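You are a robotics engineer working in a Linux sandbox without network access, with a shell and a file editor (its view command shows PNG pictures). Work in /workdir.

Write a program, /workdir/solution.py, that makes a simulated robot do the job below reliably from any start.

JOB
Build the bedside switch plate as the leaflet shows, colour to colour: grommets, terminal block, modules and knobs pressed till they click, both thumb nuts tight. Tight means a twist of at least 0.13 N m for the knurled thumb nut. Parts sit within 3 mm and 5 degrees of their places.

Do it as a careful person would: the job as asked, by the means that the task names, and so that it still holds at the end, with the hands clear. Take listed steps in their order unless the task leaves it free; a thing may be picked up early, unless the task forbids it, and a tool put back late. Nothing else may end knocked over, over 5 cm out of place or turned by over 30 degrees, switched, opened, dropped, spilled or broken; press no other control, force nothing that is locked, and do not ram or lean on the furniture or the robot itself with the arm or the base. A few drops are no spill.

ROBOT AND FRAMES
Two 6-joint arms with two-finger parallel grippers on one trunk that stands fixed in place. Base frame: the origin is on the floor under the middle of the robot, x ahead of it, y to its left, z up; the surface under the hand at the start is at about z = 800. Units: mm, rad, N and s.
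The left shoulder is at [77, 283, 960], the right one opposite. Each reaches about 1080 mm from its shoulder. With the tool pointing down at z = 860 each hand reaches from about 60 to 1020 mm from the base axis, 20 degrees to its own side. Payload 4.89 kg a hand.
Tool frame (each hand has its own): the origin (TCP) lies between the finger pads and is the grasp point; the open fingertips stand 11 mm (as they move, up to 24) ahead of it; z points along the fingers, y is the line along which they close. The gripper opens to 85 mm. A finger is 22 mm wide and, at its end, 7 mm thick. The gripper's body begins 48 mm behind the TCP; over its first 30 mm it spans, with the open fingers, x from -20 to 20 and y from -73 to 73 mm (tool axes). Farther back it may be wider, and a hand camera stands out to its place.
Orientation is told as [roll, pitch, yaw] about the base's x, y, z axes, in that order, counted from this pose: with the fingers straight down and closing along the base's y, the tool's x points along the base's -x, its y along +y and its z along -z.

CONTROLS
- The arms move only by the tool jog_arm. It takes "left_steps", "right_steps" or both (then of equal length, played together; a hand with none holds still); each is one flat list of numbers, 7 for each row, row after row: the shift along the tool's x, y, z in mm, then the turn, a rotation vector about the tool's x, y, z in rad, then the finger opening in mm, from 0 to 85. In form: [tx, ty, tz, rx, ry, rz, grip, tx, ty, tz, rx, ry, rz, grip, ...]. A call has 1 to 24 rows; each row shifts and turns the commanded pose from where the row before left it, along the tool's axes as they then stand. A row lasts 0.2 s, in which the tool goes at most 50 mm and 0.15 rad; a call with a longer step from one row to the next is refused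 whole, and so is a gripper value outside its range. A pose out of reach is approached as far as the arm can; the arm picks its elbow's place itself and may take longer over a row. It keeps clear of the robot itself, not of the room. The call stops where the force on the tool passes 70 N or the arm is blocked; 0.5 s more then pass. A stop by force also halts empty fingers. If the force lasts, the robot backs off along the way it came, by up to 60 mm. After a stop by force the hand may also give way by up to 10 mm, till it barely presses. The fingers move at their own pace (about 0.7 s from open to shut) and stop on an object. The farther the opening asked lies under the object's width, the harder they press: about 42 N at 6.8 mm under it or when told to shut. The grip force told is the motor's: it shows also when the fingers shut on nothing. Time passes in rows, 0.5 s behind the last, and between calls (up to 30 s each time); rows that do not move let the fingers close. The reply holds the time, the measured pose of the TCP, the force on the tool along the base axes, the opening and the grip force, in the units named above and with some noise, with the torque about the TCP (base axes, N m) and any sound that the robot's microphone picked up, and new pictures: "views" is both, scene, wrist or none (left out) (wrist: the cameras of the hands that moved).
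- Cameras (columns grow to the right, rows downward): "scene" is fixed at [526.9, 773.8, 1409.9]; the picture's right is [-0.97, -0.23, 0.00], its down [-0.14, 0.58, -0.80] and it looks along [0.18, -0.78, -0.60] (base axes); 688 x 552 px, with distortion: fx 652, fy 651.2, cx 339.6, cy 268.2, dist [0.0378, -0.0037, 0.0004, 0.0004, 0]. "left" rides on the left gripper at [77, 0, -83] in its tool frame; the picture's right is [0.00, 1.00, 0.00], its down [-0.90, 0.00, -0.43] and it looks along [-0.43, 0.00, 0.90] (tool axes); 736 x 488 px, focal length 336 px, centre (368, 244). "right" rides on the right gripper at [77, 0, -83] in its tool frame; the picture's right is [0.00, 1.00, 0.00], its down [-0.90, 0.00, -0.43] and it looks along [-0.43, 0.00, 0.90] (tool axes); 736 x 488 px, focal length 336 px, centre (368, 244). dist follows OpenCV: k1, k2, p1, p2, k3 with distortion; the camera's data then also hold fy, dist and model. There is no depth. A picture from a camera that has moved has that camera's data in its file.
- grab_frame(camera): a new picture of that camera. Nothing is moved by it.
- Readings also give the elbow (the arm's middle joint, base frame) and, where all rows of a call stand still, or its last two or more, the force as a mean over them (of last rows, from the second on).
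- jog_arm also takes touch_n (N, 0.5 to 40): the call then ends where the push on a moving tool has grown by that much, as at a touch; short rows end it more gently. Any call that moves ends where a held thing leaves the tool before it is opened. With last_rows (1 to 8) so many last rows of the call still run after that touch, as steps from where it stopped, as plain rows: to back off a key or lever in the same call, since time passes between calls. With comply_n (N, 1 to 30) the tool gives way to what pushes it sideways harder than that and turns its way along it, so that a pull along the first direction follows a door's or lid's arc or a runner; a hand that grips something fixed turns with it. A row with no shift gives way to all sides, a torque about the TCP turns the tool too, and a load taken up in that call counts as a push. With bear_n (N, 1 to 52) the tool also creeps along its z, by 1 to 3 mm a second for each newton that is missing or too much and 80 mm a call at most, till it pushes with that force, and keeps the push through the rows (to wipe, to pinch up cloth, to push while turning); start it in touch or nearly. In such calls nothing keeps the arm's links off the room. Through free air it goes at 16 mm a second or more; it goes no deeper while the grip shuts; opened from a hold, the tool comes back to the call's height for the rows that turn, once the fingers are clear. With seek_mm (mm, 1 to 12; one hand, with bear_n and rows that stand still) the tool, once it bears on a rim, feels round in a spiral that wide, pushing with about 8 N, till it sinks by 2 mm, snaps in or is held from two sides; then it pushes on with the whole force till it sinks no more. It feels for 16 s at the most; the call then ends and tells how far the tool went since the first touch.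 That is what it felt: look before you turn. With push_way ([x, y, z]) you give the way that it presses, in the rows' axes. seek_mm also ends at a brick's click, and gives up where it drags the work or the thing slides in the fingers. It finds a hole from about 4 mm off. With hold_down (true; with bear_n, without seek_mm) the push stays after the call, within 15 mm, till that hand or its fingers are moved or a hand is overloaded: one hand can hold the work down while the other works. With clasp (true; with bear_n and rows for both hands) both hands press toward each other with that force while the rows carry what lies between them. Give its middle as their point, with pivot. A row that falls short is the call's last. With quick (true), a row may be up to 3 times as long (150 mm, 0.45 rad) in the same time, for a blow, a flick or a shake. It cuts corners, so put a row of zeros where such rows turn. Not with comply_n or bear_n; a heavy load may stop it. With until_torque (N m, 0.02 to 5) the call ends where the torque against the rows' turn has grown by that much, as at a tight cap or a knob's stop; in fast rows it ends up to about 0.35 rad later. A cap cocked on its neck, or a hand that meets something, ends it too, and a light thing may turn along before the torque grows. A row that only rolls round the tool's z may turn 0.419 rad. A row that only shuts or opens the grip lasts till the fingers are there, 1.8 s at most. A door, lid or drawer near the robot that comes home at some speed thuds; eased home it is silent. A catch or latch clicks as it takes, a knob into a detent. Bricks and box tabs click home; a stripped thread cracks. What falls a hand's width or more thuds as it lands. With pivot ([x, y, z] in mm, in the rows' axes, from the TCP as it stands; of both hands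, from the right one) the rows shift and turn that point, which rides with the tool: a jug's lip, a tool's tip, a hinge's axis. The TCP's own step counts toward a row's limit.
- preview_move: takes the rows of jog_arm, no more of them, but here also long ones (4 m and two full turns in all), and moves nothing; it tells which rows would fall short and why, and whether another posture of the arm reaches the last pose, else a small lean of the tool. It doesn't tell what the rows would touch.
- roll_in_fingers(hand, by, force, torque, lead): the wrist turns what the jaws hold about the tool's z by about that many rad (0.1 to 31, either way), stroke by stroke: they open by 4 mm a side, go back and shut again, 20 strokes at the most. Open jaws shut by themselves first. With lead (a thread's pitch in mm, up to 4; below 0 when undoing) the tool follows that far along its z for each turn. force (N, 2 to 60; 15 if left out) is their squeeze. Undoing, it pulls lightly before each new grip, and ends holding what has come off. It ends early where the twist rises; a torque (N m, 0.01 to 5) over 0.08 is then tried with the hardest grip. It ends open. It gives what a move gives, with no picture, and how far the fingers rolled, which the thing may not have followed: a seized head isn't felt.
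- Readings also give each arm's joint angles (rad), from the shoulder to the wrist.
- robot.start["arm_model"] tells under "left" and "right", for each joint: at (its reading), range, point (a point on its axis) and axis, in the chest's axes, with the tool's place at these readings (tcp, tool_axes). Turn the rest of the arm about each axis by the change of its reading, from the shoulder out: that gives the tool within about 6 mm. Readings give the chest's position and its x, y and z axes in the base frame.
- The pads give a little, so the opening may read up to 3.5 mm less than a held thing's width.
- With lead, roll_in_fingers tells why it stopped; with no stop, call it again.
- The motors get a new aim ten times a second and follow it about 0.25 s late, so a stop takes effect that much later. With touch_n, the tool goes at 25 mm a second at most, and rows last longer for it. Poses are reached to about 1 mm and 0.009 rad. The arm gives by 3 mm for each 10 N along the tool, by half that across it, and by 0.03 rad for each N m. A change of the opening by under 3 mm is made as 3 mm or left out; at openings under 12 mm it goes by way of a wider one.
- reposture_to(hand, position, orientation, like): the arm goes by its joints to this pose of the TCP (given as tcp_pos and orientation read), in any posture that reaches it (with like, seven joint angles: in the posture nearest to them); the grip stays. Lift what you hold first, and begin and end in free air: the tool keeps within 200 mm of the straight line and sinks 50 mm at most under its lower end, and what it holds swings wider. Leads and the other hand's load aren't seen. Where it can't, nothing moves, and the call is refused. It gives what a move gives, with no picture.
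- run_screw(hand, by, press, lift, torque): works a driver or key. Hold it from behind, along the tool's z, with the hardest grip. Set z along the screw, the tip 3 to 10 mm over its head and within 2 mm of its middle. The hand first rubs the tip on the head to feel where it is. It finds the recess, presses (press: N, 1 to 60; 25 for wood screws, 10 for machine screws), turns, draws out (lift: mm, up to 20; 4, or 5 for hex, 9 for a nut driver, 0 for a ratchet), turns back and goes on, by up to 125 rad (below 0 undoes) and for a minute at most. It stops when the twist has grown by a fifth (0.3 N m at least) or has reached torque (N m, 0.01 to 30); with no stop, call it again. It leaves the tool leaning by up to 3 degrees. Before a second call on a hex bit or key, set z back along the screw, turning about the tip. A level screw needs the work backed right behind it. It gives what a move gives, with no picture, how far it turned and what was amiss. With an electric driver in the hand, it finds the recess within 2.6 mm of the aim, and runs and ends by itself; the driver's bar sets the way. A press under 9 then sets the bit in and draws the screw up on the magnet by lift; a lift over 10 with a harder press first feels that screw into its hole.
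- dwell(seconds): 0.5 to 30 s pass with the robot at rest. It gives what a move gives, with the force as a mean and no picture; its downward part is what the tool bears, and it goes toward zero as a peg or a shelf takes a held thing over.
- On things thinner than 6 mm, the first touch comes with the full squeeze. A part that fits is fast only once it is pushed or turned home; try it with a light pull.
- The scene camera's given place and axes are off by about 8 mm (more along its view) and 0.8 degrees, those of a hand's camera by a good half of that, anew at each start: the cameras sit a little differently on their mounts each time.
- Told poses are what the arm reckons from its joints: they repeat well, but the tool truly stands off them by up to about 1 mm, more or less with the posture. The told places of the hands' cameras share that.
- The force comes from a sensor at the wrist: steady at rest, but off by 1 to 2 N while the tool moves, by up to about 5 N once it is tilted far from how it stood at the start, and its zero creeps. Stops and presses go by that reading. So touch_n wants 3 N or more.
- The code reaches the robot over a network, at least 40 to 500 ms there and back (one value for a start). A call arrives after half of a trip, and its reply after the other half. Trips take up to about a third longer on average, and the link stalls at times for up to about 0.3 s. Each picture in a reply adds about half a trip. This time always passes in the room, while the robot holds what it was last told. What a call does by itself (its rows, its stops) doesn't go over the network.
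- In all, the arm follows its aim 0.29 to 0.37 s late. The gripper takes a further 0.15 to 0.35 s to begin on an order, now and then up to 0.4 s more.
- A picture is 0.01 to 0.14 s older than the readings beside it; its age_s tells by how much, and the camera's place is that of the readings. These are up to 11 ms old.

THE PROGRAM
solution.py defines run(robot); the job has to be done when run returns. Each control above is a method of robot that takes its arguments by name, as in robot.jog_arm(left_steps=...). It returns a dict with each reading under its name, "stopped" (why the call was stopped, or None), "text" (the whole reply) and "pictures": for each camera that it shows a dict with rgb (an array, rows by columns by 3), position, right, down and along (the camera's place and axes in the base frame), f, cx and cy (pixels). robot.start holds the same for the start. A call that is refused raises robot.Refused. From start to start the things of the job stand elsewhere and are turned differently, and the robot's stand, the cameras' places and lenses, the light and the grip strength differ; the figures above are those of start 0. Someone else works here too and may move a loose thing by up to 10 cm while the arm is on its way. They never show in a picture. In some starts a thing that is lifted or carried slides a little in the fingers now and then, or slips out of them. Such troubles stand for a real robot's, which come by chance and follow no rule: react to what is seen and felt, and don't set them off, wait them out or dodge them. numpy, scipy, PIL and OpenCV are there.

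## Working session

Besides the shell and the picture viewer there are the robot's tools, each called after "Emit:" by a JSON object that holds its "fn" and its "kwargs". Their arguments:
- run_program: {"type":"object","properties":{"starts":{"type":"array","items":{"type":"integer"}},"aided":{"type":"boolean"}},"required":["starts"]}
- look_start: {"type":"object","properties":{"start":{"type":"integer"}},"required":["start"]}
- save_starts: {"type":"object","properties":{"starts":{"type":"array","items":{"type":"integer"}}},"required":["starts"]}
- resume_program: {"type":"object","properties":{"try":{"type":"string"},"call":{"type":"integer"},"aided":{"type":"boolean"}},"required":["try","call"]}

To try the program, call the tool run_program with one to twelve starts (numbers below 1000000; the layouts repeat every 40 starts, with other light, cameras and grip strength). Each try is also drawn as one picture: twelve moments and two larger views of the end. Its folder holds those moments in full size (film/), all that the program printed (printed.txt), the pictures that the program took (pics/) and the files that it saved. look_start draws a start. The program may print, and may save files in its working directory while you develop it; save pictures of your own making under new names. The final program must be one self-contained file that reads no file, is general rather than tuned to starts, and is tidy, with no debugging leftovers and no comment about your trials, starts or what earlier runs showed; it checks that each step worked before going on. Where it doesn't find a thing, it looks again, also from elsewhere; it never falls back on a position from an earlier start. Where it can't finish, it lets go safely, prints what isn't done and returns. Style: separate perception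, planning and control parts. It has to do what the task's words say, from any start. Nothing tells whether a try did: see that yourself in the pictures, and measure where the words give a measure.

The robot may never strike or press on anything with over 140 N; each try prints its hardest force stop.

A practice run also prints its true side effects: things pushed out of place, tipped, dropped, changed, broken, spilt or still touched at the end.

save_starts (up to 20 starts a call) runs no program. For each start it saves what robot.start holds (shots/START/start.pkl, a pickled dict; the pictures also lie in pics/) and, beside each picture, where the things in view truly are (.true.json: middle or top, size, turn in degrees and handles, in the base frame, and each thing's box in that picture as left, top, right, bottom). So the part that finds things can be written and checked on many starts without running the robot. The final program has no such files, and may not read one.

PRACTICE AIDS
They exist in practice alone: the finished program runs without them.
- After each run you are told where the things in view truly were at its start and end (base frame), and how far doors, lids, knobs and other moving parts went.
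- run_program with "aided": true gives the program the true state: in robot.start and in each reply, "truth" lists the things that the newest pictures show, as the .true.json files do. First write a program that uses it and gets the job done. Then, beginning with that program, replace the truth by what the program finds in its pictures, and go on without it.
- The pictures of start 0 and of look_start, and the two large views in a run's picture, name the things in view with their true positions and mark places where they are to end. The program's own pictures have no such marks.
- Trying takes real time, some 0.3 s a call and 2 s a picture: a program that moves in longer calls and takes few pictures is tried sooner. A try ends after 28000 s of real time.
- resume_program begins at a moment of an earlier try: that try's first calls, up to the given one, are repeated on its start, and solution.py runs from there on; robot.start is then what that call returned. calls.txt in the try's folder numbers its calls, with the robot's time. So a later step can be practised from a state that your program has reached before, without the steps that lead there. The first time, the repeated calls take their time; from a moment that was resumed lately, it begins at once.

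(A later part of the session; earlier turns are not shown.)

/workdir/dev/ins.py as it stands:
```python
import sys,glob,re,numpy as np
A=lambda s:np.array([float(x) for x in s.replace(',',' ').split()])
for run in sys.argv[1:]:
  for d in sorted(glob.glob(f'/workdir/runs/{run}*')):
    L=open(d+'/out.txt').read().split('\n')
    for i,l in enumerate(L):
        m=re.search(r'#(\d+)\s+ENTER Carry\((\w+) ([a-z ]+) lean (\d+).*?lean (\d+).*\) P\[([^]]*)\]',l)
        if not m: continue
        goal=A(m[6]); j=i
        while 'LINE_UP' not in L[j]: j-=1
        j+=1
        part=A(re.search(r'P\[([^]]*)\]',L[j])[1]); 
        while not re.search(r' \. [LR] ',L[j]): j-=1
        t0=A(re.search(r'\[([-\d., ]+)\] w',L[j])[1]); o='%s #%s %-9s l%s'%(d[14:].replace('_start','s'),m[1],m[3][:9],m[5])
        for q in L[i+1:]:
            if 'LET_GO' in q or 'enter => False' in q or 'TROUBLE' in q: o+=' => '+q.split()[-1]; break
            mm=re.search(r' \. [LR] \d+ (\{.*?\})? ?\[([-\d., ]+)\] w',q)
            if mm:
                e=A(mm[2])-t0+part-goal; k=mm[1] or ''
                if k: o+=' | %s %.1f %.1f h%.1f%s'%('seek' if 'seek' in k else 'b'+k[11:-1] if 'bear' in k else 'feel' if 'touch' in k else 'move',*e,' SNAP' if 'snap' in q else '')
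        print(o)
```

Emit:
{"fn": "run_program", "kwargs": {"starts": [1,5,6,8,9,14], "aided": true}}

```text
start 1: the program ran to its end; ended at 1679 s after 697 calls; force stops 0; side effects: none; picture: runs/020_start1/film.png
truly, at the start (base frame, mm): grey grid frame middle [830.0, 265.0, 816.0], turned -90.0 degrees; brass faceplate middle [935.0, 277.0, 824.0], turned -80.0 degrees; rubber cable grommet middle [760.0, 195.0, 820.0], turned -90.0 degrees; rubber cable grommet middle [767.0, 91.0, 820.0], turned -83.0 degrees; earth terminal block middle [779.0, 234.0, 819.0], turned -129.0 degrees; rocker switch module middle [887.0, -300.0, 824.0], turned -90.0 degrees; red dimmer module middle [949.0, 119.0, 824.0], turned 165.0 degrees; blue dimmer module middle [883.0, -182.0, 824.0], turned 82.0 degrees; charger module middle [986.0, -109.0, 824.0], turned -1.0 degrees; knurled thumb nut middle [702.0, -121.0, 809.0], turned -82.0 degrees; red dimmer knob middle [699.0, -270.0, 811.0], turned 94.0 degrees; knurled thumb nut middle [841.0, -262.0, 819.0], turned -67.0 degrees; blue dimmer knob middle [773.0, -258.0, 820.0], turned 105.0 degrees; drill driver chuck middle [937.0, 460.0, 1007.0], turned to -0.0 degrees (shut 0.0, open 360.0); mounted steel back box middle [850.0, 40.0, 851.0], turned -90.0 degrees; switch kit board middle [860.0, 40.0, 810.0], turned -90.0 degrees
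truly, at the end (base frame, mm): brass faceplate middle [849.0, 40.0, 870.0], turned 90.0 degrees; rocker switch module middle [849.0, 82.0, 867.0], turned -90.0 degrees; red dimmer module middle [849.0, 54.0, 873.0], turned -90.0 degrees; blue dimmer module middle [849.0, 26.0, 873.0], turned -90.0 degrees; charger module middle [849.0, -2.0, 867.0], turned 90.0 degrees; knurled thumb nut middle [850.0, 108.0, 889.0], turned 45.0 degrees; red dimmer knob middle [849.0, 54.0, 892.0], turned -153.0 degrees; knurled thumb nut middle [849.0, -28.0, 889.0], turned 0.0 degrees; blue dimmer knob middle [849.0, 26.0, 892.0], turned -170.0 degrees
truly, parts that move: drill driver chuck turns from 0 (shut) to 360 (open) degrees: -0 at the start, -0 to -0 on the way, -0 at the end; drill driver trigger slides from 0 (shut) to 8 (open) mm: -0 at the start, -0 to -0 on the way, -0 at the end; arbor press ram slides from 0 (shut) to 40 (open) mm: -0 at the start, -0 to -0 on the way, -0 at the end; fluted dowel slides from 0 (shut) to 25 (open) mm: 0 at the start, 0 to 0 on the way, 0 at the end; drill driver battery release button slides from 0 (shut) to 4 (open) mm: -0 at the start, -0 to -0 on the way, -0 at the end; glue gun trigger slides from 0 (shut) to 12 (open) mm: -0 at the start, -0 to -0 on the way, -0 at the end
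The switch plate is built.
t 1679 calls 698 11:the fingers missed the part; 11:the fingers missed the part; 11:the fingers missed the part

start 5: the program ran to its end; ended at 1239 s after 556 calls; force stops 0; side effects: none; picture: runs/020_start5/film.png
truly, at the start (base frame, mm): grey grid frame middle [730.0, 215.0, 816.0], turned -90.0 degrees; brass faceplate middle [823.0, 197.0, 824.0], turned 67.0 degrees; rubber cable grommet middle [666.0, -38.0, 820.0], turned 164.0 degrees; rubber cable grommet middle [655.0, 143.0, 820.0], turned 97.0 degrees; earth terminal block middle [660.0, 255.0, 819.0], turned -90.0 degrees; rocker switch module middle [813.0, -382.0, 819.0], turned -103.0 degrees; red dimmer module middle [851.0, -7.0, 824.0], turned 76.0 degrees; blue dimmer module middle [877.0, -223.0, 824.0], turned -158.0 degrees; charger module middle [871.0, -72.0, 824.0], turned -138.0 degrees; knurled thumb nut middle [807.0, -307.0, 819.0], turned -15.0 degrees; red dimmer knob middle [588.0, -289.0, 808.0], turned -133.0 degrees; knurled thumb nut middle [713.0, -304.0, 819.0], turned -125.0 degrees; blue dimmer knob middle [706.0, -356.0, 820.0], turned 36.0 degrees; glue gun switch middle [750.0, -620.0, 949.0], turned to -8.0 degrees (shut -8.0, open 8.0); arbor press ram middle [975.0, -330.0, 990.0], slid to -0.0 (shut 0.0, open 40.0); glue gun middle [736.0, -596.0, 873.0], turned -150.0 degrees
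truly, at the end (base frame, mm): brass faceplate middle [750.0, -10.0, 870.0], turned 90.0 degrees; rocker switch module middle [749.0, 32.0, 867.0], turned 90.0 degrees; red dimmer module middle [749.0, 4.0, 873.0], turned 90.0 degrees; blue dimmer module middle [749.0, -24.0, 873.0], turned 90.0 degrees; charger module middle [749.0, -52.0, 867.0], turned 90.0 degrees; knurled thumb nut middle [749.0, -78.0, 889.0], turned -114.0 degrees; red dimmer knob middle [749.0, 4.0, 892.0], turned -46.0 degrees; knurled thumb nut middle [749.0, 58.0, 889.0], turned 128.0 degrees; blue dimmer knob middle [749.0, -24.0, 892.0], turned -46.0 degrees
truly, parts that move: glue gun switch turns from -8 (shut) to 8 (open) degrees: -8 at the start, -8 to -8 on the way, -8 at the end; arbor press ram slides from 0 (shut) to 40 (open) mm: -0 at the start, -0 to -0 on the way, -0 at the end; drill driver direction switch slides from 0 (shut) to 8 (open) mm: 0 at the start, 0 to 0 on the way, 0 at the end; laser level switch turns from -8 (shut) to 8 (open) degrees: -8 at the start, -8 to -8 on the way, -8 at the end; drill driver battery release button slides from 0 (shut) to 4 (open) mm: -0 at the start, -0 to -0 on the way, -0 at the end; drill driver chuck turns from 0 (shut) to 360 (open) degrees: -0 at the start, -0 to -0 on the way, -0 at the end; fluted dowel slides from 0 (shut) to 25 (open) mm: 0 at the start, 0 to 0 on the way, 0 at the end
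The switch plate is built.
t 1239 calls 557

start 6: the program ran to its end; ended at 1591 s after 682 calls; force stops 0; side effects: none; picture: runs/020_start6/film.png
truly, at the start (base frame, mm): grey grid frame middle [780.0, 315.0, 816.0], turned -90.0 degrees; brass faceplate middle [894.0, 341.0, 824.0], turned 87.0 degrees; rubber cable grommet middle [710.0, 245.0, 820.0], turned -90.0 degrees; rubber cable grommet middle [726.0, 280.0, 820.0], turned -172.0 degrees; earth terminal block middle [736.0, 358.0, 819.0], turned 93.0 degrees; rocker switch module middle [935.0, -215.0, 824.0], turned 153.0 degrees; red dimmer module middle [903.0, 40.0, 824.0], turned 179.0 degrees; blue dimmer module middle [929.0, -157.0, 824.0], turned -156.0 degrees; charger module middle [909.0, -80.0, 824.0], turned 140.0 degrees; knurled thumb nut middle [880.0, -233.0, 819.0], turned -125.0 degrees; red dimmer knob middle [771.0, -87.0, 820.0], turned -79.0 degrees; knurled thumb nut middle [783.0, -264.0, 819.0], turned 52.0 degrees; blue dimmer knob middle [639.0, -96.0, 808.0], turned 44.0 degrees; drill driver chuck middle [887.0, 510.0, 1007.0], turned to -0.0 degrees (shut 0.0, open 360.0); mounted steel back box middle [800.0, 90.0, 851.0], turned -90.0 degrees
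truly, at the end (base frame, mm): brass faceplate middle [801.0, 90.0, 870.0], turned 90.0 degrees; rocker switch module middle [802.0, 131.0, 867.0], turned 90.0 degrees; red dimmer module middle [802.0, 103.0, 873.0], turned 89.0 degrees; blue dimmer module middle [802.0, 75.0, 873.0], turned 90.0 degrees; charger module middle [801.0, 47.0, 867.0], turned 90.0 degrees; knurled thumb nut middle [801.0, 158.0, 889.0], turned 110.0 degrees; red dimmer knob middle [802.0, 103.0, 892.0], turned -4.0 degrees; knurled thumb nut middle [801.0, 22.0, 889.0], turned -51.0 degrees; blue dimmer knob middle [802.0, 75.0, 892.0], turned 105.0 degrees
truly, parts that move: drill driver chuck turns from 0 (shut) to 360 (open) degrees: -0 at the start, -0 to -0 on the way, -0 at the end; drill driver trigger slides from 0 (shut) to 8 (open) mm: -0 at the start, -0 to -0 on the way, -0 at the end; drill driver battery release button slides from 0 (shut) to 4 (open) mm: -0 at the start, -0 to -0 on the way, -0 at the end; arbor press ram slides from 0 (shut) to 40 (open) mm: -0 at the start, -0 to -0 on the way, -0 at the end; fluted dowel slides from 0 (shut) to 25 (open) mm: 0 at the start, 0 to 0 on the way, 0 at the end; glue gun trigger slides from 0 (shut) to 12 (open) mm: -0 at the start, -0 to -0 on the way, -0 at the end; laser level switch turns from -8 (shut) to 8 (open) degrees: -8 at the start, -8 to -8 on the way, -8 at the end
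The switch plate is built.
t 1591 calls 683

start 8: the program ran to its end; ended at 1528 s after 649 calls; force stops 0; side effects: none; picture: runs/020_start8/film.png
truly, at the start (base frame, mm): grey grid frame middle [680.0, 265.0, 816.0], turned -90.0 degrees; brass faceplate middle [791.0, 298.0, 824.0], turned 98.0 degrees; rubber cable grommet middle [601.0, -23.0, 820.0], turned -150.0 degrees; rubber cable grommet middle [628.0, 185.0, 820.0], turned 65.0 degrees; earth terminal block middle [610.0, 305.0, 819.0], turned -90.0 degrees; rocker switch module middle [725.0, -190.0, 824.0], turned -98.0 degrees; red dimmer module middle [718.0, -110.0, 824.0], turned -170.0 degrees; blue dimmer module middle [831.0, -249.0, 824.0], turned -145.0 degrees; charger module middle [782.0, -28.0, 824.0], turned 22.0 degrees; knurled thumb nut middle [625.0, -106.0, 819.0], turned -163.0 degrees; red dimmer knob middle [635.0, -262.0, 820.0], turned 89.0 degrees; knurled thumb nut middle [542.0, -172.0, 807.0], turned -165.0 degrees; blue dimmer knob middle [676.0, -179.0, 820.0], turned 26.0 degrees; drill driver chuck middle [787.0, 460.0, 1007.0], turned to -0.0 degrees (shut 0.0, open 360.0); mounted steel back box middle [700.0, 40.0, 851.0], turned -90.0 degrees; switch kit board middle [710.0, 40.0, 810.0], turned -90.0 degrees
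truly, at the end (base frame, mm): brass faceplate middle [700.0, 41.0, 870.0], turned 90.0 degrees; rocker switch module middle [700.0, 83.0, 867.0], turned -90.0 degrees; red dimmer module middle [700.0, 55.0, 873.0], turned 90.0 degrees; blue dimmer module middle [700.0, 27.0, 873.0], turned 90.0 degrees; charger module middle [700.0, -1.0, 867.0], turned 90.0 degrees; knurled thumb nut middle [701.0, 108.0, 889.0], turned 123.0 degrees; red dimmer knob middle [700.0, 55.0, 892.0], turned 46.0 degrees; knurled thumb nut middle [700.0, -28.0, 889.0], turned -39.0 degrees; blue dimmer knob middle [700.0, 27.0, 892.0], turned -29.0 degrees; glue gun switch middle [700.0, -570.0, 949.0], turned to -8.0 degrees (shut -8.0, open 8.0); glue gun trigger middle [691.0, -555.0, 885.0], slid to -0.0 (shut 0.0, open 12.0); glue gun middle [686.0, -546.0, 873.0], turned -150.0 degrees; drill driver chuck middle [787.0, 460.0, 1007.0], turned to -0.0 degrees (shut 0.0, open 360.0)
truly, parts that move: drill driver chuck turns from 0 (shut) to 360 (open) degrees: -0 at the start, -0 to -0 on the way, -0 at the end; drill driver direction switch slides from 0 (shut) to 8 (open) mm: 0 at the start, 0 to 0 on the way, 0 at the end; drill driver trigger slides from 0 (shut) to 8 (open) mm: -0 at the start, -0 to -0 on the way, -0 at the end; drill driver battery release button slides from 0 (shut) to 4 (open) mm: -0 at the start, -0 to -0 on the way, -0 at the end; arbor press ram slides from 0 (shut) to 40 (open) mm: -0 at the start, -0 to -0 on the way, -0 at the end; fluted dowel slides from 0 (shut) to 25 (open) mm: 0 at the start, 0 to 0 on the way, 0 at the end; laser level switch turns from -8 (shut) to 8 (open) degrees: -8 at the start, -8 to -8 on the way, -8 at the end; glue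 gun switch turns from -8 (shut) to 8 (open) degrees: -8 at the start, -8 to -8 on the way, -8 at the end
The switch plate is built.
t 1528 calls 650 1:the part slipped from the fingers

start 9: the program ran to its end; ended at 1810 s after 776 calls; force stops 0; side effects: none; picture: runs/020_start9/film.png
truly, at the start (base frame, mm): grey grid frame middle [830.0, 365.0, 816.0], turned -90.0 degrees; brass faceplate middle [925.0, 365.0, 824.0], turned -90.0 degrees; rubber cable grommet middle [767.0, 272.0, 820.0], turned 6.0 degrees; rubber cable grommet middle [768.0, 316.0, 820.0], turned 37.0 degrees; earth terminal block middle [782.0, 396.0, 819.0], turned 103.0 degrees; rocker switch module middle [962.0, -108.0, 824.0], turned -134.0 degrees; red dimmer module middle [976.0, 100.0, 824.0], turned -94.0 degrees; blue dimmer module middle [903.0, -210.0, 824.0], turned 92.0 degrees; charger module middle [974.0, 142.0, 824.0], turned -100.0 degrees; knurled thumb nut middle [792.0, -12.0, 819.0], turned 25.0 degrees; red dimmer knob middle [751.0, -187.0, 820.0], turned 86.0 degrees; knurled thumb nut middle [810.0, -247.0, 807.0], turned 44.0 degrees; blue dimmer knob middle [777.0, -135.0, 820.0], turned 12.0 degrees; drill driver chuck middle [937.0, 560.0, 1007.0], turned to -0.0 degrees (shut 0.0, open 360.0)
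truly, at the end (base frame, mm): brass faceplate middle [850.0, 141.0, 870.0], turned -91.0 degrees; rocker switch module middle [849.0, 183.0, 867.0], turned 89.0 degrees; red dimmer module middle [849.0, 155.0, 873.0], turned -90.0 degrees; blue dimmer module middle [849.0, 127.0, 873.0], turned 89.0 degrees; charger module middle [849.0, 99.0, 867.0], turned -91.0 degrees; knurled thumb nut middle [850.0, 208.0, 889.0], turned -55.0 degrees; red dimmer knob middle [849.0, 155.0, 892.0], turned 26.0 degrees; knurled thumb nut middle [849.0, 72.0, 889.0], turned 44.0 degrees; blue dimmer knob middle [849.0, 127.0, 892.0], turned -46.0 degrees
truly, parts that move: drill driver chuck turns from 0 (shut) to 360 (open) degrees: -0 at the start, -0 to -0 on the way, -0 at the end; drill driver trigger slides from 0 (shut) to 8 (open) mm: -0 at the start, -0 to -0 on the way, -0 at the end; drill driver battery release button slides from 0 (shut) to 4 (open) mm: -0 at the start, -0 to -0 on the way, -0 at the end; arbor press ram slides from 0 (shut) to 40 (open) mm: -0 at the start, -0 to -0 on the way, -0 at the end; fluted dowel slides from 0 (shut) to 25 (open) mm: 0 at the start, 0 to 0 on the way, 0 at the end; glue gun trigger slides from 0 (shut) to 12 (open) mm: -0 at the start, -0 to -0 on the way, -0 at the end; laser level switch turns from -8 (shut) to 8 (open) degrees: -8 at the start, -8 to -8 on the way, -8 at the end
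The switch plate is built.
t 1810 calls 777 10:the fingers missed the part; 10:the fingers missed the part; 10:the fingers missed the part

start 14: the program ran to its end; ended at 1726 s after 729 calls; force stops 0; side effects: none; picture: runs/020_start14/film.png
truly, at the start (base frame, mm): grey grid frame middle [780.0, 265.0, 816.0], turned -90.0 degrees; brass faceplate middle [875.0, 265.0, 824.0], turned -90.0 degrees; rubber cable grommet middle [708.0, 210.0, 820.0], turned 127.0 degrees; rubber cable grommet middle [717.0, 52.0, 820.0], turned 149.0 degrees; earth terminal block middle [709.0, 253.0, 819.0], turned 91.0 degrees; rocker switch module middle [818.0, -316.0, 824.0], turned -172.0 degrees; red dimmer module middle [922.0, -66.0, 824.0], turned 99.0 degrees; blue dimmer module middle [851.0, -198.0, 824.0], turned -126.0 degrees; charger module middle [849.0, -108.0, 824.0], turned -102.0 degrees; knurled thumb nut middle [758.0, -97.0, 819.0], turned 140.0 degrees; red dimmer knob middle [771.0, -303.0, 820.0], turned 41.0 degrees; knurled thumb nut middle [647.0, -136.0, 807.0], turned -59.0 degrees; blue dimmer knob middle [632.0, -236.0, 808.0], turned -98.0 degrees; mounted steel back box middle [800.0, 40.0, 851.0], turned -90.0 degrees; switch kit board middle [810.0, 40.0, 810.0], turned -90.0 degrees
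truly, at the end (base frame, mm): brass faceplate middle [800.0, 38.0, 870.0], turned -90.0 degrees; rocker switch module middle [800.0, 80.0, 867.0], turned 90.0 degrees; red dimmer module middle [800.0, 52.0, 873.0], turned 90.0 degrees; blue dimmer module middle [800.0, 24.0, 873.0], turned 90.0 degrees; charger module middle [800.0, -4.0, 867.0], turned -90.0 degrees; knurled thumb nut middle [800.0, 107.0, 889.0], turned 109.0 degrees; red dimmer knob middle [800.0, 52.0, 892.0], turned 124.0 degrees; knurled thumb nut middle [800.0, -29.0, 889.0], turned 128.0 degrees; blue dimmer knob middle [800.0, 24.0, 892.0], turned -157.0 degrees
truly, parts that move: drill driver chuck turns from 0 (shut) to 360 (open) degrees: -0 at the start, -0 to -0 on the way, -0 at the end; drill driver trigger slides from 0 (shut) to 8 (open) mm: -0 at the start, -0 to -0 on the way, -0 at the end; drill driver battery release button slides from 0 (shut) to 4 (open) mm: -0 at the start, -0 to -0 on the way, -0 at the end; arbor press ram slides from 0 (shut) to 40 (open) mm: -0 at the start, -0 to -0 on the way, -0 at the end; fluted dowel slides from 0 (shut) to 25 (open) mm: 0 at the start, 0 to 0 on the way, 0 at the end; glue gun trigger slides from 0 (shut) to 12 (open) mm: -0 at the start, -0 to -0 on the way, -0 at the end; laser level switch turns from -8 (shut) to 8 (open) degrees: -8 at the start, -8 to -8 on the way, -8 at the end
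The switch plate is built.
t 1726 calls 730 10:the fingers missed the part
```

```bash
cd /workdir && cp -r src /workdir/dev/src_020 && python3 dev/ins.py 020 | cut -c4-200
```

```text
s1 #80 grommet   l0 | feel 0.1 -0.4 h1.0 | b32 0.2 -1.5 h-5.1 SNAP => 27.00
s1 #151 grommet   l8 | feel -1.1 -0.4 h1.5 | b32 -0.7 -0.5 h0.2 SNAP => 27.00
s1 #177 terminal  l1 | feel 0.1 -0.1 h1.5 | b32 0.0 0.0 h0.0 SNAP => 38.00
s1 #202 grid fram l0 | feel 0.1 -0.1 h0.4 | b8 0.1 -0.1 h0.4 => 54.00
s1 #252 rocker sw l7 | feel -0.0 -0.1 h1.4 | b32 -0.1 0.0 h-0.1 SNAP => 42.00
s1 #318 red dimme l1 | feel -0.1 0.7 h0.7 | b32 -0.2 0.5 h-1.0 SNAP => 42.00
s1 #378 blue dimm l9 | feel -0.7 1.2 h1.2 | b32 -0.7 1.5 h-0.2 SNAP => 42.00
s1 #420 charger   l5 | feel -0.6 2.7 h3.4 | b32 -0.4 2.2 h1.6 SNAP => 42.00
s1 #445 faceplate l1 | feel 0.4 0.0 h12.7 | b10 0.3 0.2 h12.6 => False
s1 #451 faceplate l1 | feel -1.3 -0.2 h1.2 | b8 -1.2 -0.2 h1.1 => 64.00
s1 #506 thumb nut l0 | feel -0.1 -0.3 h4.2 | b8 -0.1 -0.3 h4.2 => 27.00
s1 #548 thumb nut l0 | feel -0.2 -0.4 h4.8 | b8 -0.2 -0.5 h4.8 => 27.00
s1 #667 red knob  l8 | feel -0.5 0.4 h7.9 | b32 0.1 -0.3 h-0.4 SNAP => 30.00
s1 #691 blue knob l8 | feel 0.3 0.4 h2.0 | b32 -0.2 0.2 h-0.7 SNAP => 30.00
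s14 #107 grommet   l0 | feel -0.3 0.0 h1.1 | b32 0.2 -0.6 h-0.8 | b45 0.4 -0.6 h-0.8 => 27.00
s14 #149 grommet   l1 | feel -0.1 0.5 h1.4 | b32 -0.1 -0.1 h-3.3 SNAP => 27.00
s14 #174 terminal  l2 | feel -0.4 -0.3 h4.4 | b10 -0.2 -0.4 h3.9 | b32 -0.0 -0.2 h0.7 SNAP => 38.00
s14 #201 grid fram l0 | feel 0.2 -0.5 h0.3 | b8 0.3 -0.6 h0.3 => 54.00
s14 #255 rocker sw l0 | feel -0.2 -4.5 h0.8 | b32 0.2 -4.8 h-0.8 SNAP => 42.00
s14 #299 red dimme l0 | feel 0.0 0.8 h9.2 | b10 0.0 0.8 h9.1 => False
s14 #305 red dimme l1 | feel 0.0 0.1 h9.8 | b10 0.0 0.1 h9.7 | seek -0.4 -2.6 h-4.2 | b32 -0.5 -3.0 h-5.8 SNAP => 42.00
s14 #371 blue dimm l0 | feel 0.0 0.3 h10.0 | b10 0.0 0.3 h9.8 => False
s14 #379 blue dimm l0 | feel -0.4 0.5 h9.4 | b10 -0.4 0.4 h9.2 | seek -0.4 -2.6 h-4.4 | b32 -0.4 -2.9 h-5.9 SNAP => 42.00
s14 #459 charger   l0 | feel 0.4 -0.5 h10.2 | b10 0.4 -0.5 h10.2 => False
s14 #465 charger   l1 | feel -0.2 -0.1 h10.2 | b10 -0.2 -0.1 h10.1 | seek -0.3 3.2 h-3.7 | b32 -0.3 3.5 h-5.1 SNAP => 42.00
s14 #492 faceplate l0 | feel 0.4 -0.7 h0.3 | b8 0.4 -0.7 h0.3 => 64.00
s14 #522 thumb nut l0 | feel 0.0 -0.2 h5.1 | b8 0.0 -0.2 h5.1 => 27.00
s14 #616 thumb nut l0 | feel -0.3 0.2 h4.7 | b8 -0.3 0.2 h4.6 => 27.00
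s14 #659 red knob  l0 | feel 0.4 0.0 h0.9 | b32 0.1 0.5 h-6.6 SNAP => 30.00
s14 #723 blue knob l8 | feel -0.8 0.2 h1.4 | b32 -0.7 1.1 h-5.4 SNAP => 30.00
s5 #79 grommet   l0 | feel 0.2 0.4 h0.8 | b32 0.3 0.5 h-2.7 SNAP => 27.00
s5 #103 grommet   l0 | feel -0.3 0.3 h1.4 | b32 0.0 0.4 h-1.9 SNAP => 27.00
s5 #126 terminal  l1 | feel 0.4 -0.2 h1.9 | b32 1.0 0.1 h-1.3 SNAP => 38.00
s5 #152 grid fram l0 | feel -0.1 0.6 h0.6 | b8 0.0 0.5 h0.6 => 54.00
s5 #217 rocker sw l0 | feel -0.7 -0.1 h1.6 | b32 -0.6 0.1 h-0.2 SNAP => 42.00
s5 #263 red dimme l1 | feel -0.3 -0.1 h13.3 | b10 -0.2 0.1 h1.0 | b32 -0.1 -0.2 h-0.2 SNAP => 42.00
s5 #325 blue dimm l1 | feel 0.0 -0.1 h1.1 | b32 -0.3 0.0 h-0.7 SNAP => 42.00
s5 #384 charger   l1 | feel 0.0 0.1 h14.0 | b10 0.0 -0.3 h1.6 | b32 0.2 -0.4 h0.4 SNAP => 42.00
s5 #411 faceplate l3 | feel 0.7 -0.2 h-0.4 | b8 0.5 -0.1 h-0.4 => 64.00
s5 #439 thumb nut l1 | feel -0.6 0.5 h5.4 | b8 -0.6 0.5 h5.4 => 27.00
s5 #484 thumb nut l5 | feel 0.3 -2.5 h5.5 | b8 0.3 -2.5 h5.5 => 27.00
s5 #527 red knob  l7 | feel 0.2 -0.4 h1.9 | b32 0.2 0.5 h-5.6 SNAP => 30.00
s5 #550 blue knob l0 | feel 0.4 0.3 h1.4 | b32 0.3 0.5 h-6.1 SNAP => 30.00
s6 #81 grommet   l0 | feel -0.0 -0.3 h1.3 | b32 0.1 -0.2 h-3.2 SNAP => 27.00
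s6 #104 grommet   l0 | feel -0.2 -0.0 h1.0 | b32 -0.3 -0.5 h-2.8 SNAP => 27.00
s6 #129 terminal  l1 | feel 1.0 -0.3 h2.9 | b32 1.1 -0.8 h0.4 SNAP => 38.00
s6 #153 grid fram l0 | feel 0.7 -0.1 h37.7 | b10 0.5 0.0 h37.5 => False
s6 #161 grid fram l2 | feel 0.6 -0.2 h0.5 | b8 0.6 -0.2 h0.5 => 54.00
s6 #243 rocker sw l0 | feel 0.1 0.2 h1.3 | b32 0.0 0.1 h-0.3 SNAP => 42.00
s6 #308 red dimme l1 | feel 0.4 -0.7 h0.5 | b32 0.3 -1.0 h-1.0 SNAP => 42.00
s6 #377 blue dimm l8 | feel 0.1 -0.3 h0.9 | b32 0.1 -0.4 h-6.6 SNAP => 42.00
s6 #436 charger   l0 | feel 0.9 -0.7 h11.1 | b10 0.9 -0.7 h11.1 => False
s6 #444 charger   l0 | feel 0.8 0.0 h11.0 | b10 0.8 0.1 h11.0 | seek 0.7 2.0 h-2.8 | b32 0.5 2.4 h-4.2 SNAP => 42.00
s6 #473 faceplate l7 | feel 0.4 0.0 h0.5 | b8 0.5 0.0 h0.4 => 64.00
s6 #523 thumb nut l0 | feel 0.9 -0.4 h7.4 | b10 0.4 -0.5 h3.9 | b8 0.4 -0.5 h3.9 => 27.00
s6 #569 thumb nut l0 | feel 0.0 0.1 h7.1 | b8 -0.1 -0.0 h4.1 => 27.00
s6 #610 red knob  l7 | feel -0.2 -0.2 h0.4 | b32 0.1 0.4 h-6.9 SNAP => 30.00
s6 #676 blue knob l0 | feel -0.2 0.2 h0.8 | b32 0.1 0.7 h-4.9 SNAP => 30.00
s8 #79 grommet   l0 | feel 0.1 -0.3 h1.4 | b32 0.3 0.5 h-2.4 SNAP => 27.00
s8 #140 terminal  l1 | feel 1.0 -0.2 h2.1 | b32 1.1 0.1 h-0.7 SNAP => 38.00
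s8 #166 grid fram l0 | feel 0.5 0.1 h0.5 | b8 0.6 0.0 h0.4 => 54.00
s8 #213 rocker sw l1 | feel -0.1 0.5 h1.2 | b32 0.1 0.5 h-0.5 SNAP => 42.00
s8 #279 red dimme l1 | feel -0.2 -0.6 h1.2 | b32 0.0 -0.5 h-0.5 SNAP => 42.00
s8 #343 blue dimm l0 | feel 0.0 -1.1 h1.4 | b32 0.5 -1.2 h-0.1 SNAP => 42.00
s8 #437 charger   l2 | feel 0.4 -0.6 h2.2 | b32 0.4 -0.5 h0.3 SNAP => 42.00
s8 #461 faceplate l7 | feel -0.4 -0.5 h3.4 | b10 -0.4 -0.5 h0.2 | b8 -0.4 -0.6 h0.2 => 64.00
s8 #492 thumb nut l0 | feel -0.3 0.4 h5.2 | b8 -0.3 0.5 h5.2 => 27.00
s8 #576 thumb nut l0 | feel -0.2 -0.3 h5.4 | b8 -0.2 -0.1 h4.0 => 27.00
s8 #620 red knob  l7 | feel -0.1 0.0 h1.7 | b32 0.2 -0.8 h-5.5 SNAP => 30.00
s8 #643 blue knob l7 | feel 0.0 -0.5 h1.2 | b32 -0.1 -1.1 h-5.9 SNAP => 30.00
s9 #111 grommet   l0 | feel -0.7 -0.4 h0.7 | b32 -0.1 -0.7 h-2.3 SNAP => 27.00
s9 #137 grommet   l1 | feel 0.1 -0.5 h0.9 | b32 -0.1 -0.8 h-2.0 SNAP => 27.00
s9 #162 terminal  l1 | feel 0.4 0.9 h4.7 | b10 0.4 0.5 h-1.5 | b32 0.6 0.2 h-3.0 SNAP => 38.00
s9 #191 grid fram l1 | feel 0.4 0.1 h0.7 | b8 0.4 0.0 h0.6 => 54.00
s9 #258 rocker sw l0 | feel 0.3 -0.7 h0.4 | b32 0.1 -1.1 h-1.7 SNAP => 42.00
s9 #339 red dimme l0 | feel 0.1 -0.6 h0.3 | b32 0.1 -0.9 h-1.3 SNAP => 42.00
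s9 #402 blue dimm l1 | feel 0.3 -1.4 h0.5 | b32 0.2 -1.5 h-1.6 SNAP => 42.00
s9 #511 charger   l1 | feel 0.3 1.0 h11.7 | b10 0.4 1.0 h11.6 => False
s9 #517 charger   l1 | feel -0.1 0.1 h11.6 | b10 -0.3 0.2 h11.4 | seek -0.9 3.8 h-2.2 | b32 -0.8 3.6 h-4.1 SNAP => 42.00
s9 #546 faceplate l8 | feel 0.0 1.7 h0.6 | b8 0.0 1.7 h0.6 => 64.00
s9 #576 thumb nut l1 | feel 0.2 0.4 h5.3 | b8 0.2 0.4 h5.2 => 27.00
s9 #698 thumb nut l0 | feel 0.2 0.0 h4.4 | b8 0.2 0.0 h4.4 => 27.00
s9 #745 red knob  l7 | feel 0.1 0.0 h1.6 | b32 0.2 -0.3 h-5.3 SNAP => 30.00
s9 #770 blue knob l0 | feel -0.0 -0.1 h1.0 | b32 0.2 -0.6 h-6.0 SNAP => 30.00
```

View /workdir/runs/020_start14/film.png

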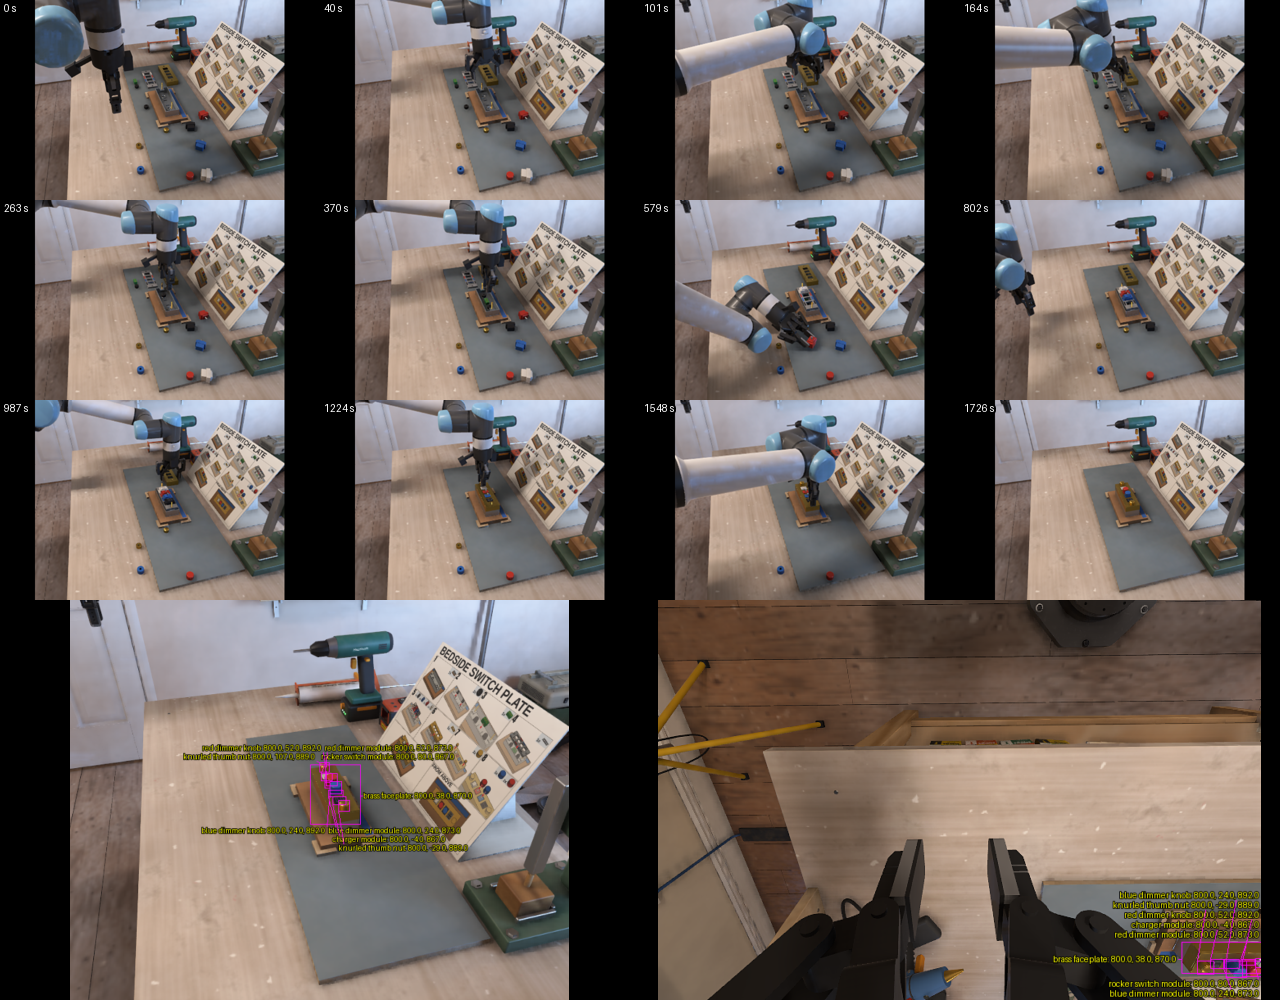

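```bash
cd /workdir && grep -n -E "TROUBLE|BAD|missing|REFUSED|SLIDE|PRESS_FROM" runs/020_start*/out.txt | sed -E 's/runs.020_start//; s/out.txt:[0-9]+://; s/  +/ /g' | cut -c1-170 | head -90
```

```text
1/ 135.0 #61 red knob [ 699. -269. 812.] sc 1.08 e 0.48 f 0.77 tilt 11 ( 90) d [-0.5 1. 0.5] BAD
1/ 135.0 #61 grommet [1004. -227. 820.] sc 0.61 e 0.37 f 0.74 tilt 114 ( 0) d [ 237.1 -318.1 -0. ] BAD
1/ 135.0 #61 thumb nut [ 703. -120. 808.] sc 1.00 e 0.41 f 0.71 tilt 15 ( 89) d [ 0.7 1.3 -1.1] BAD
1/ 201.6 #86 INSPECT grommet [1004. -227. 820.] sc 0.61 e 0.37 f 0.74 tilt 114 ( 1) d [ 154.1 -309.1 -34. ] BAD
1/ 219.4 #91 missing ['grommet']
1/ 235.9 #98 grommet [1006. -227. 815.] sc 0.59 e 0.41 f 0.57 tilt 81 ( 0) d [ 154.8 -307.6 -25.7] BAD
1/ 235.9 #98 INSPECT grommet [1006. -227. 815.] sc 0.59 e 0.41 f 0.57 tilt 81 ( 0) d [ 154.8 -307.6 -25.7] BAD
1/ 252.2 #104 missing ['grommet']
1/ 269.9 #112 grommet [ 906. -298. 820.] sc 0.60 e 0.35 f 0.53 tilt 90 ( 0) d [ 54.5 -379.1 -20.6] BAD
1/ 269.9 #112 INSPECT grommet [ 906. -298. 820.] sc 0.60 e 0.35 f 0.53 tilt 90 ( 0) d [ 54.5 -379.1 -20.6] BAD
1/ 279.2 #116 missing ['grommet']
1/ 298.2 #128 red knob [ 698. -269. 812.] sc 1.09 e 0.48 f 0.79 tilt 15 ( 90) d [-0.6 1. 0.5] BAD
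1/ 298.2 #128 thumb nut [ 702. -119. 806.] sc 0.87 e 0.31 f 0.66 tilt 0 ( 89) d [ 0.1 1.5 -3. ] BAD
1/ 504.5 #234 INSPECT rocker switch [ 766. -170. 827.] sc 1.00 e 1.00 f 1.00 tilt 0 ( 90) d [-176.4 103. 2.8] BAD
1/ 513.9 #238 red knob [ 697. -272. 809.] sc 0.93 e 0.38 f 0.76 tilt 12 ( 90) d [-2.1 -1.9 -2.5] BAD
1/ 513.9 #238 thumb nut [ 700. -121. 806.] sc 0.98 e 0.36 f 0.77 tilt 0 ( 89) d [-2.2 -0.2 -2.5] BAD
1/ 589.0 #280 INSPECT red dimmer [805. 250. 823.] sc 1.00 e 1.00 f 1.00 tilt 90 ( 90) d [-143.8 130.8 -1.2] BAD
1/ 635.2 #300 INSPECT red dimmer [806. 250. 833.] sc 1.00 e 1.00 f 1.00 tilt 0 ( 90) d [1.3 0.9 8.9] BAD
1/ 720.2 #342 INSPECT blue dimmer [ 807. -169. 823.] sc 1.00 e 1.00 f 1.00 tilt 90 ( 90) d [-76.4 13.2 -1.2] BAD
1/ 756.3 #360 INSPECT blue dimmer [ 806. -169. 833.] sc 1.00 e 1.00 f 1.00 tilt 0 ( 90) d [-1.1 1.9 8.9] BAD
1/ 765.7 #365 thumb nut [ 696. -117. 801.] sc 0.82 e 0.31 f 0.71 tilt 14 ( 89) d [-6.5 4.4 -7.6] BAD
1/ 844.6 #402 INSPECT charger [ 764. -168. 827.] sc 1.00 e 1.00 f 1.00 tilt 0 ( 90) d [-222. -59.2 2.8] BAD
1/ 853.6 #407 thumb nut [ 703. -119. 804.] sc 1.02 e 0.43 f 0.75 tilt 14 ( 89) d [ 1.1 1.5 -5.1] BAD
1/ 963.6 #461 INSPECT thumb nut [ 703. -119. 804.] sc 1.02 e 0.43 f 0.75 tilt 14 ( 89) d [ 1.1 1.5 -5.1] BAD
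1/ 975.6 #467 red knob [ 701. -274. 807.] sc 0.81 e 0.33 f 0.77 tilt 0 ( 90) d [ 1.7 -3.9 -4.3] BAD
1/1014.5 #486 INSPECT thumb nut [ 766. -140. 818.] sc 1.00 e 1.00 f 1.00 tilt 0 ( 89) d [ 63.9 -19.2 8.9] BAD
1/1443.6 #573 INSPECT red knob [ 701. -274. 807.] sc 0.81 e 0.33 f 0.77 tilt 0 ( 90) d [ 1.7 -3.9 -4.3] BAD
1/1452.3 #577 red knob [ 698. -270. 809.] sc 1.03 e 0.43 f 0.78 tilt 15 ( 90) d [-1. 0.1 -2.4] BAD
1/1452.3 #577 inspect => red knob [ 698. -270. 809.] sc 1.03 e 0.43 f 0.78 tilt 15 ( 90) d [-1. 0.1 -2.4] BAD 
1/1452.3 #577 locate => red knob [ 698. -270. 809.] sc 1.03 e 0.43 f 0.78 tilt 15 ( 90) d [-1. 0.1 -2.4] BAD 
1/1470.8 #586 TROUBLE in pick_up : the fingers missed the part
1/1473.3 #588 INSPECT red knob [ 697. -269. 809.] sc 1.03 e 0.43 f 0.78 tilt 15 ( 90) d [-2.3 1. -2.4] BAD
1/1479.4 #592 red knob [ 687. -338. 812.] sc 1.02 e 0.44 f 0.76 tilt 16 ( 90) d [0.8 1.3 1.1] BAD
1/1486.8 #597 red knob [ 688. -340. 808.] sc 1.02 e 0.45 f 0.73 tilt 17 ( 90) d [ 2. -0.6 -2.7] BAD
1/1486.8 #597 inspect => red knob [ 688. -340. 808.] sc 1.02 e 0.45 f 0.73 tilt 17 ( 90) d [ 2. -0.6 -2.7] BAD 
1/1486.8 #597 locate => red knob [ 688. -340. 808.] sc 1.02 e 0.45 f 0.73 tilt 17 ( 90) d [ 2. -0.6 -2.7] BAD 
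1/1504.8 #606 TROUBLE in pick_up : the fingers missed the part
1/1507.3 #608 INSPECT red knob [ 685. -339. 808.] sc 1.02 e 0.45 f 0.73 tilt 17 ( 90) d [-0.6 -0.4 -2.7] BAD
1/1517.0 #613 red knob [ 688. -337. 811.] sc 0.99 e 0.40 f 0.74 tilt 13 ( 90) d [ 1.3 0.4 -0.5] BAD
1/1517.0 #613 inspect => red knob [ 688. -337. 811.] sc 0.99 e 0.40 f 0.74 tilt 13 ( 90) d [ 1.3 0.4 -0.5] BAD 
1/1517.0 #613 locate => red knob [ 688. -337. 811.] sc 0.99 e 0.40 f 0.74 tilt 13 ( 90) d [ 1.3 0.4 -0.5] BAD 
1/1538.1 #622 TROUBLE in pick_up : the fingers missed the part
1/1540.6 #624 INSPECT red knob [ 687. -337. 811.] sc 0.99 e 0.40 f 0.74 tilt 13 ( 90) d [ 0.1 0.1 -0.5] BAD
1/1589.0 #648 INSPECT red knob [ 763. -169. 819.] sc 1.00 e 1.00 f 1.00 tilt 0 ( 90) d [ 73.6 167.5 7.9] BAD
14/ 145.5 #61 charger [408. 39. 815.] sc 0.82 e 0.40 f 0.93 tilt 115 ( 90) d [-440.9 146.5 -9.4] BAD
14/ 145.5 #61 thumb nut [ 647. -137. 808.] sc 0.68 e 0.33 f 0.57 tilt 72 (180) d [ 0.3 -1.3 1.4] BAD
14/ 145.5 #61 missing ['grommet', 'grommet']
14/ 176.1 #73 thumb nut [ 647. -137. 809.] sc 0.72 e 0.36 f 0.56 tilt 71 (180) d [ 0.5 -1. 1.8] BAD
14/ 176.1 #73 missing ['grommet', 'grommet']
14/ 262.9 #119 PRESS_FROM_ABOVE grommet P[ 0.1 39.9 1.4] r[ 0.5 -0.8 -0. ]
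14/ 324.9 #154 INSPECT terminal block [708. 252. 819.] sc 1.33 e 0.77 f 0.74 tilt 0 ( 0) d [-1.6 3.7 -0.1] BAD
14/ 490.1 #236 INSPECT rocker switch [ 715. -204. 828.] sc 1.00 e 1.00 f 1.00 tilt 0 ( 90) d [-103. 112.1 3.5] BAD
14/ 500.5 #240 thumb nut [ 646. -137. 808.] sc 0.87 e 0.37 f 0.83 tilt 72 (180) d [-0.6 -1.4 0.9] BAD
14/ 584.1 #280 INSPECT red dimmer [ 754. -173. 834.] sc 1.00 e 1.00 f 1.00 tilt 0 ( 90) d [-167.6 -107. 9.7] BAD
14/ 593.8 #285 thumb nut [ 648. -137. 810.] sc 0.98 e 0.43 f 0.82 tilt 60 (180) d [ 1.4 -0.9 3. ] BAD
14/ 682.1 #332 INSPECT blue dimmer [ 756. -203. 824.] sc 1.00 e 1.00 f 1.00 tilt 90 ( 90) d [-94.5 -5. -0.5] BAD
14/ 730.7 #353 INSPECT blue dimmer [ 756. -202. 834.] sc 1.00 e 1.00 f 1.00 tilt 0 ( 90) d [0.9 0.8 9.7] BAD
14/ 740.3 #358 thumb nut [ 649. -138. 811.] sc 1.01 e 0.45 f 0.82 tilt 65 (180) d [ 1.8 -1.7 3.9] BAD
14/ 794.3 #388 INSPECT charger [408. 39. 815.] sc 0.82 e 0.40 f 0.93 tilt 115 ( 90) d [-440.9 146.5 -9.4] BAD
14/ 802.4 #392 missing ['charger']
14/ 820.7 #399 missing ['charger']
14/ 834.3 #405 missing ['charger']
14/ 850.4 #417 thumb nut [ 647. -137. 808.] sc 0.74 e 0.37 f 0.56 tilt 71 (180) d [ 0.1 -0.6 1. ] BAD
14/ 903.1 #439 INSPECT charger [ 717. -172. 828.] sc 1.00 e 1.00 f 1.00 tilt 0 ( 90) d [-132.1 -64.3 3.5] BAD
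14/1279.0 #564 INSPECT thumb nut [ 714. -143. 821.] sc 1.00 e 1.00 f 1.00 tilt 90 (180) d [66.8 -6.5 14.1] BAD
14/1287.3 #568 thumb nut [ 716. -140. 821.] sc 0.91 e 0.38 f 0.70 tilt 20 ( 90) d [ 1.6 0.1 -1.5] BAD
14/1287.3 #568 inspect => thumb nut [ 716. -140. 821.] sc 0.91 e 0.38 f 0.70 tilt 20 ( 90) d [ 1.6 0.1 -1.5] BAD 
14/1287.3 #568 locate => thumb nut [ 716. -140. 821.] sc 0.91 e 0.38 f 0.70 tilt 20 ( 90) d [ 1.6 0.1 -1.5] BAD 
14/1301.2 #575 TROUBLE in pick_up : the fingers missed the part
14/1304.0 #577 INSPECT thumb nut [ 716. -139. 821.] sc 0.91 e 0.38 f 0.70 tilt 20 ( 90) d [ 2.3 1.4 -1.5] BAD
14/1344.1 #597 INSPECT thumb nut [ 714. -143. 819.] sc 1.00 e 1.00 f 1.00 tilt 0 ( 90) d [-1. -4.1 -3.3] BAD
14/1638.6 #682 INSPECT blue knob [ 716. -142. 823.] sc 1.00 e 1.00 f 1.00 tilt 90 (180) d [83.7 93.7 14.7] BAD
14/1680.4 #703 INSPECT blue knob [ 716. -143. 820.] sc 1.00 e 1.00 f 1.00 tilt 0 ( 90) d [ 0.9 -0.7 -3.3] BAD
5/ 335.9 #181 INSPECT rocker switch [ 702. -218. 823.] sc 1.00 e 1.00 f 1.00 tilt 90 (104) d [-111. 164.5 4.5] BAD
5/ 369.3 #199 INSPECT rocker switch [ 703. -218. 827.] sc 1.00 e 1.00 f 1.00 tilt 0 ( 90) d [ 0.6 -0.7 3.5] BAD
5/ 444.1 #242 INSPECT red dimmer [ 705. -189. 834.] sc 1.00 e 1.00 f 1.00 tilt 0 ( 90) d [-146.3 -182.5 9.6] BAD
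5/ 515.2 #288 INSPECT blue dimmer [ 705. -189. 823.] sc 1.00 e 1.00 f 1.00 tilt 90 ( 90) d [-172. 33.6 -0.5] BAD
5/ 548.2 #306 INSPECT blue dimmer [ 705. -190. 834.] sc 1.00 e 1.00 f 1.00 tilt 0 ( 90) d [-0.2 -1. 9.6] BAD
5/ 618.6 #348 INSPECT charger [ 705. -189. 823.] sc 1.00 e 1.00 f 1.00 tilt 90 ( 90) d [-166.1 -117.1 -0.5] BAD
5/ 650.8 #366 INSPECT charger [ 705. -190. 827.] sc 1.00 e 1.00 f 1.00 tilt 0 ( 90) d [ 1. -0.8 3.5] BAD
6/ 373.5 #175 SLIDE rocker switch [ 936. -215. 824.] sc 1.00 e 0.54 f 0.86 tilt 90 ( 90) d [1.1 0.5 0.4] 
6/ 394.9 #184 INSPECT rocker switch [ 877. -190. 824.] sc 1.00 e 0.54 f 0.86 tilt 90 ( 90) d [-58. 24.9 0.4] BAD
6/ 426.1 #202 INSPECT rocker switch [ 714. -182. 824.] sc 1.00 e 1.00 f 1.00 tilt 90 ( 90) d [-148.5 1.9 -0.1] BAD
6/ 468.7 #224 INSPECT rocker switch [ 714. -182. 828.] sc 1.00 e 1.00 f 1.00 tilt 0 ( 90) d [ 0.7 -0.5 3.9] BAD
6/ 558.5 #271 INSPECT red dimmer [758. 298. 824.] sc 1.00 e 1.00 f 1.00 tilt 90 ( 90) d [-144.9 258.2 -0.1] BAD
6/ 594.9 #289 INSPECT red dimmer [758. 298. 834.] sc 1.00 e 1.00 f 1.00 tilt 0 ( 90) d [ 0. -1. 10.1] BAD
6/ 679.8 #334 INSPECT blue dimmer [ 753. -181. 824.] sc 1.00 e 1.00 f 1.00 tilt 90 ( 90) d [-175.8 -24.5 -0.1] BAD
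6/ 727.9 #355 INSPECT blue dimmer [ 752. -182. 834.] sc 1.00 e 1.00 f 1.00 tilt 0 ( 90) d [ 0.5 0.3 10.1] BAD
6/ 808.3 #400 INSPECT charger [ 715. -181. 824.] sc 1.00 e 1.00 f 1.00 tilt 90 ( 90) d [-193.5 -100.7 -0.1] BAD
6/ 843.1 #418 INSPECT charger [ 716. -181. 828.] sc 1.00 e 1.00 f 1.00 tilt 0 ( 90) d [ 0.9 -0.1 3.9] BAD
```

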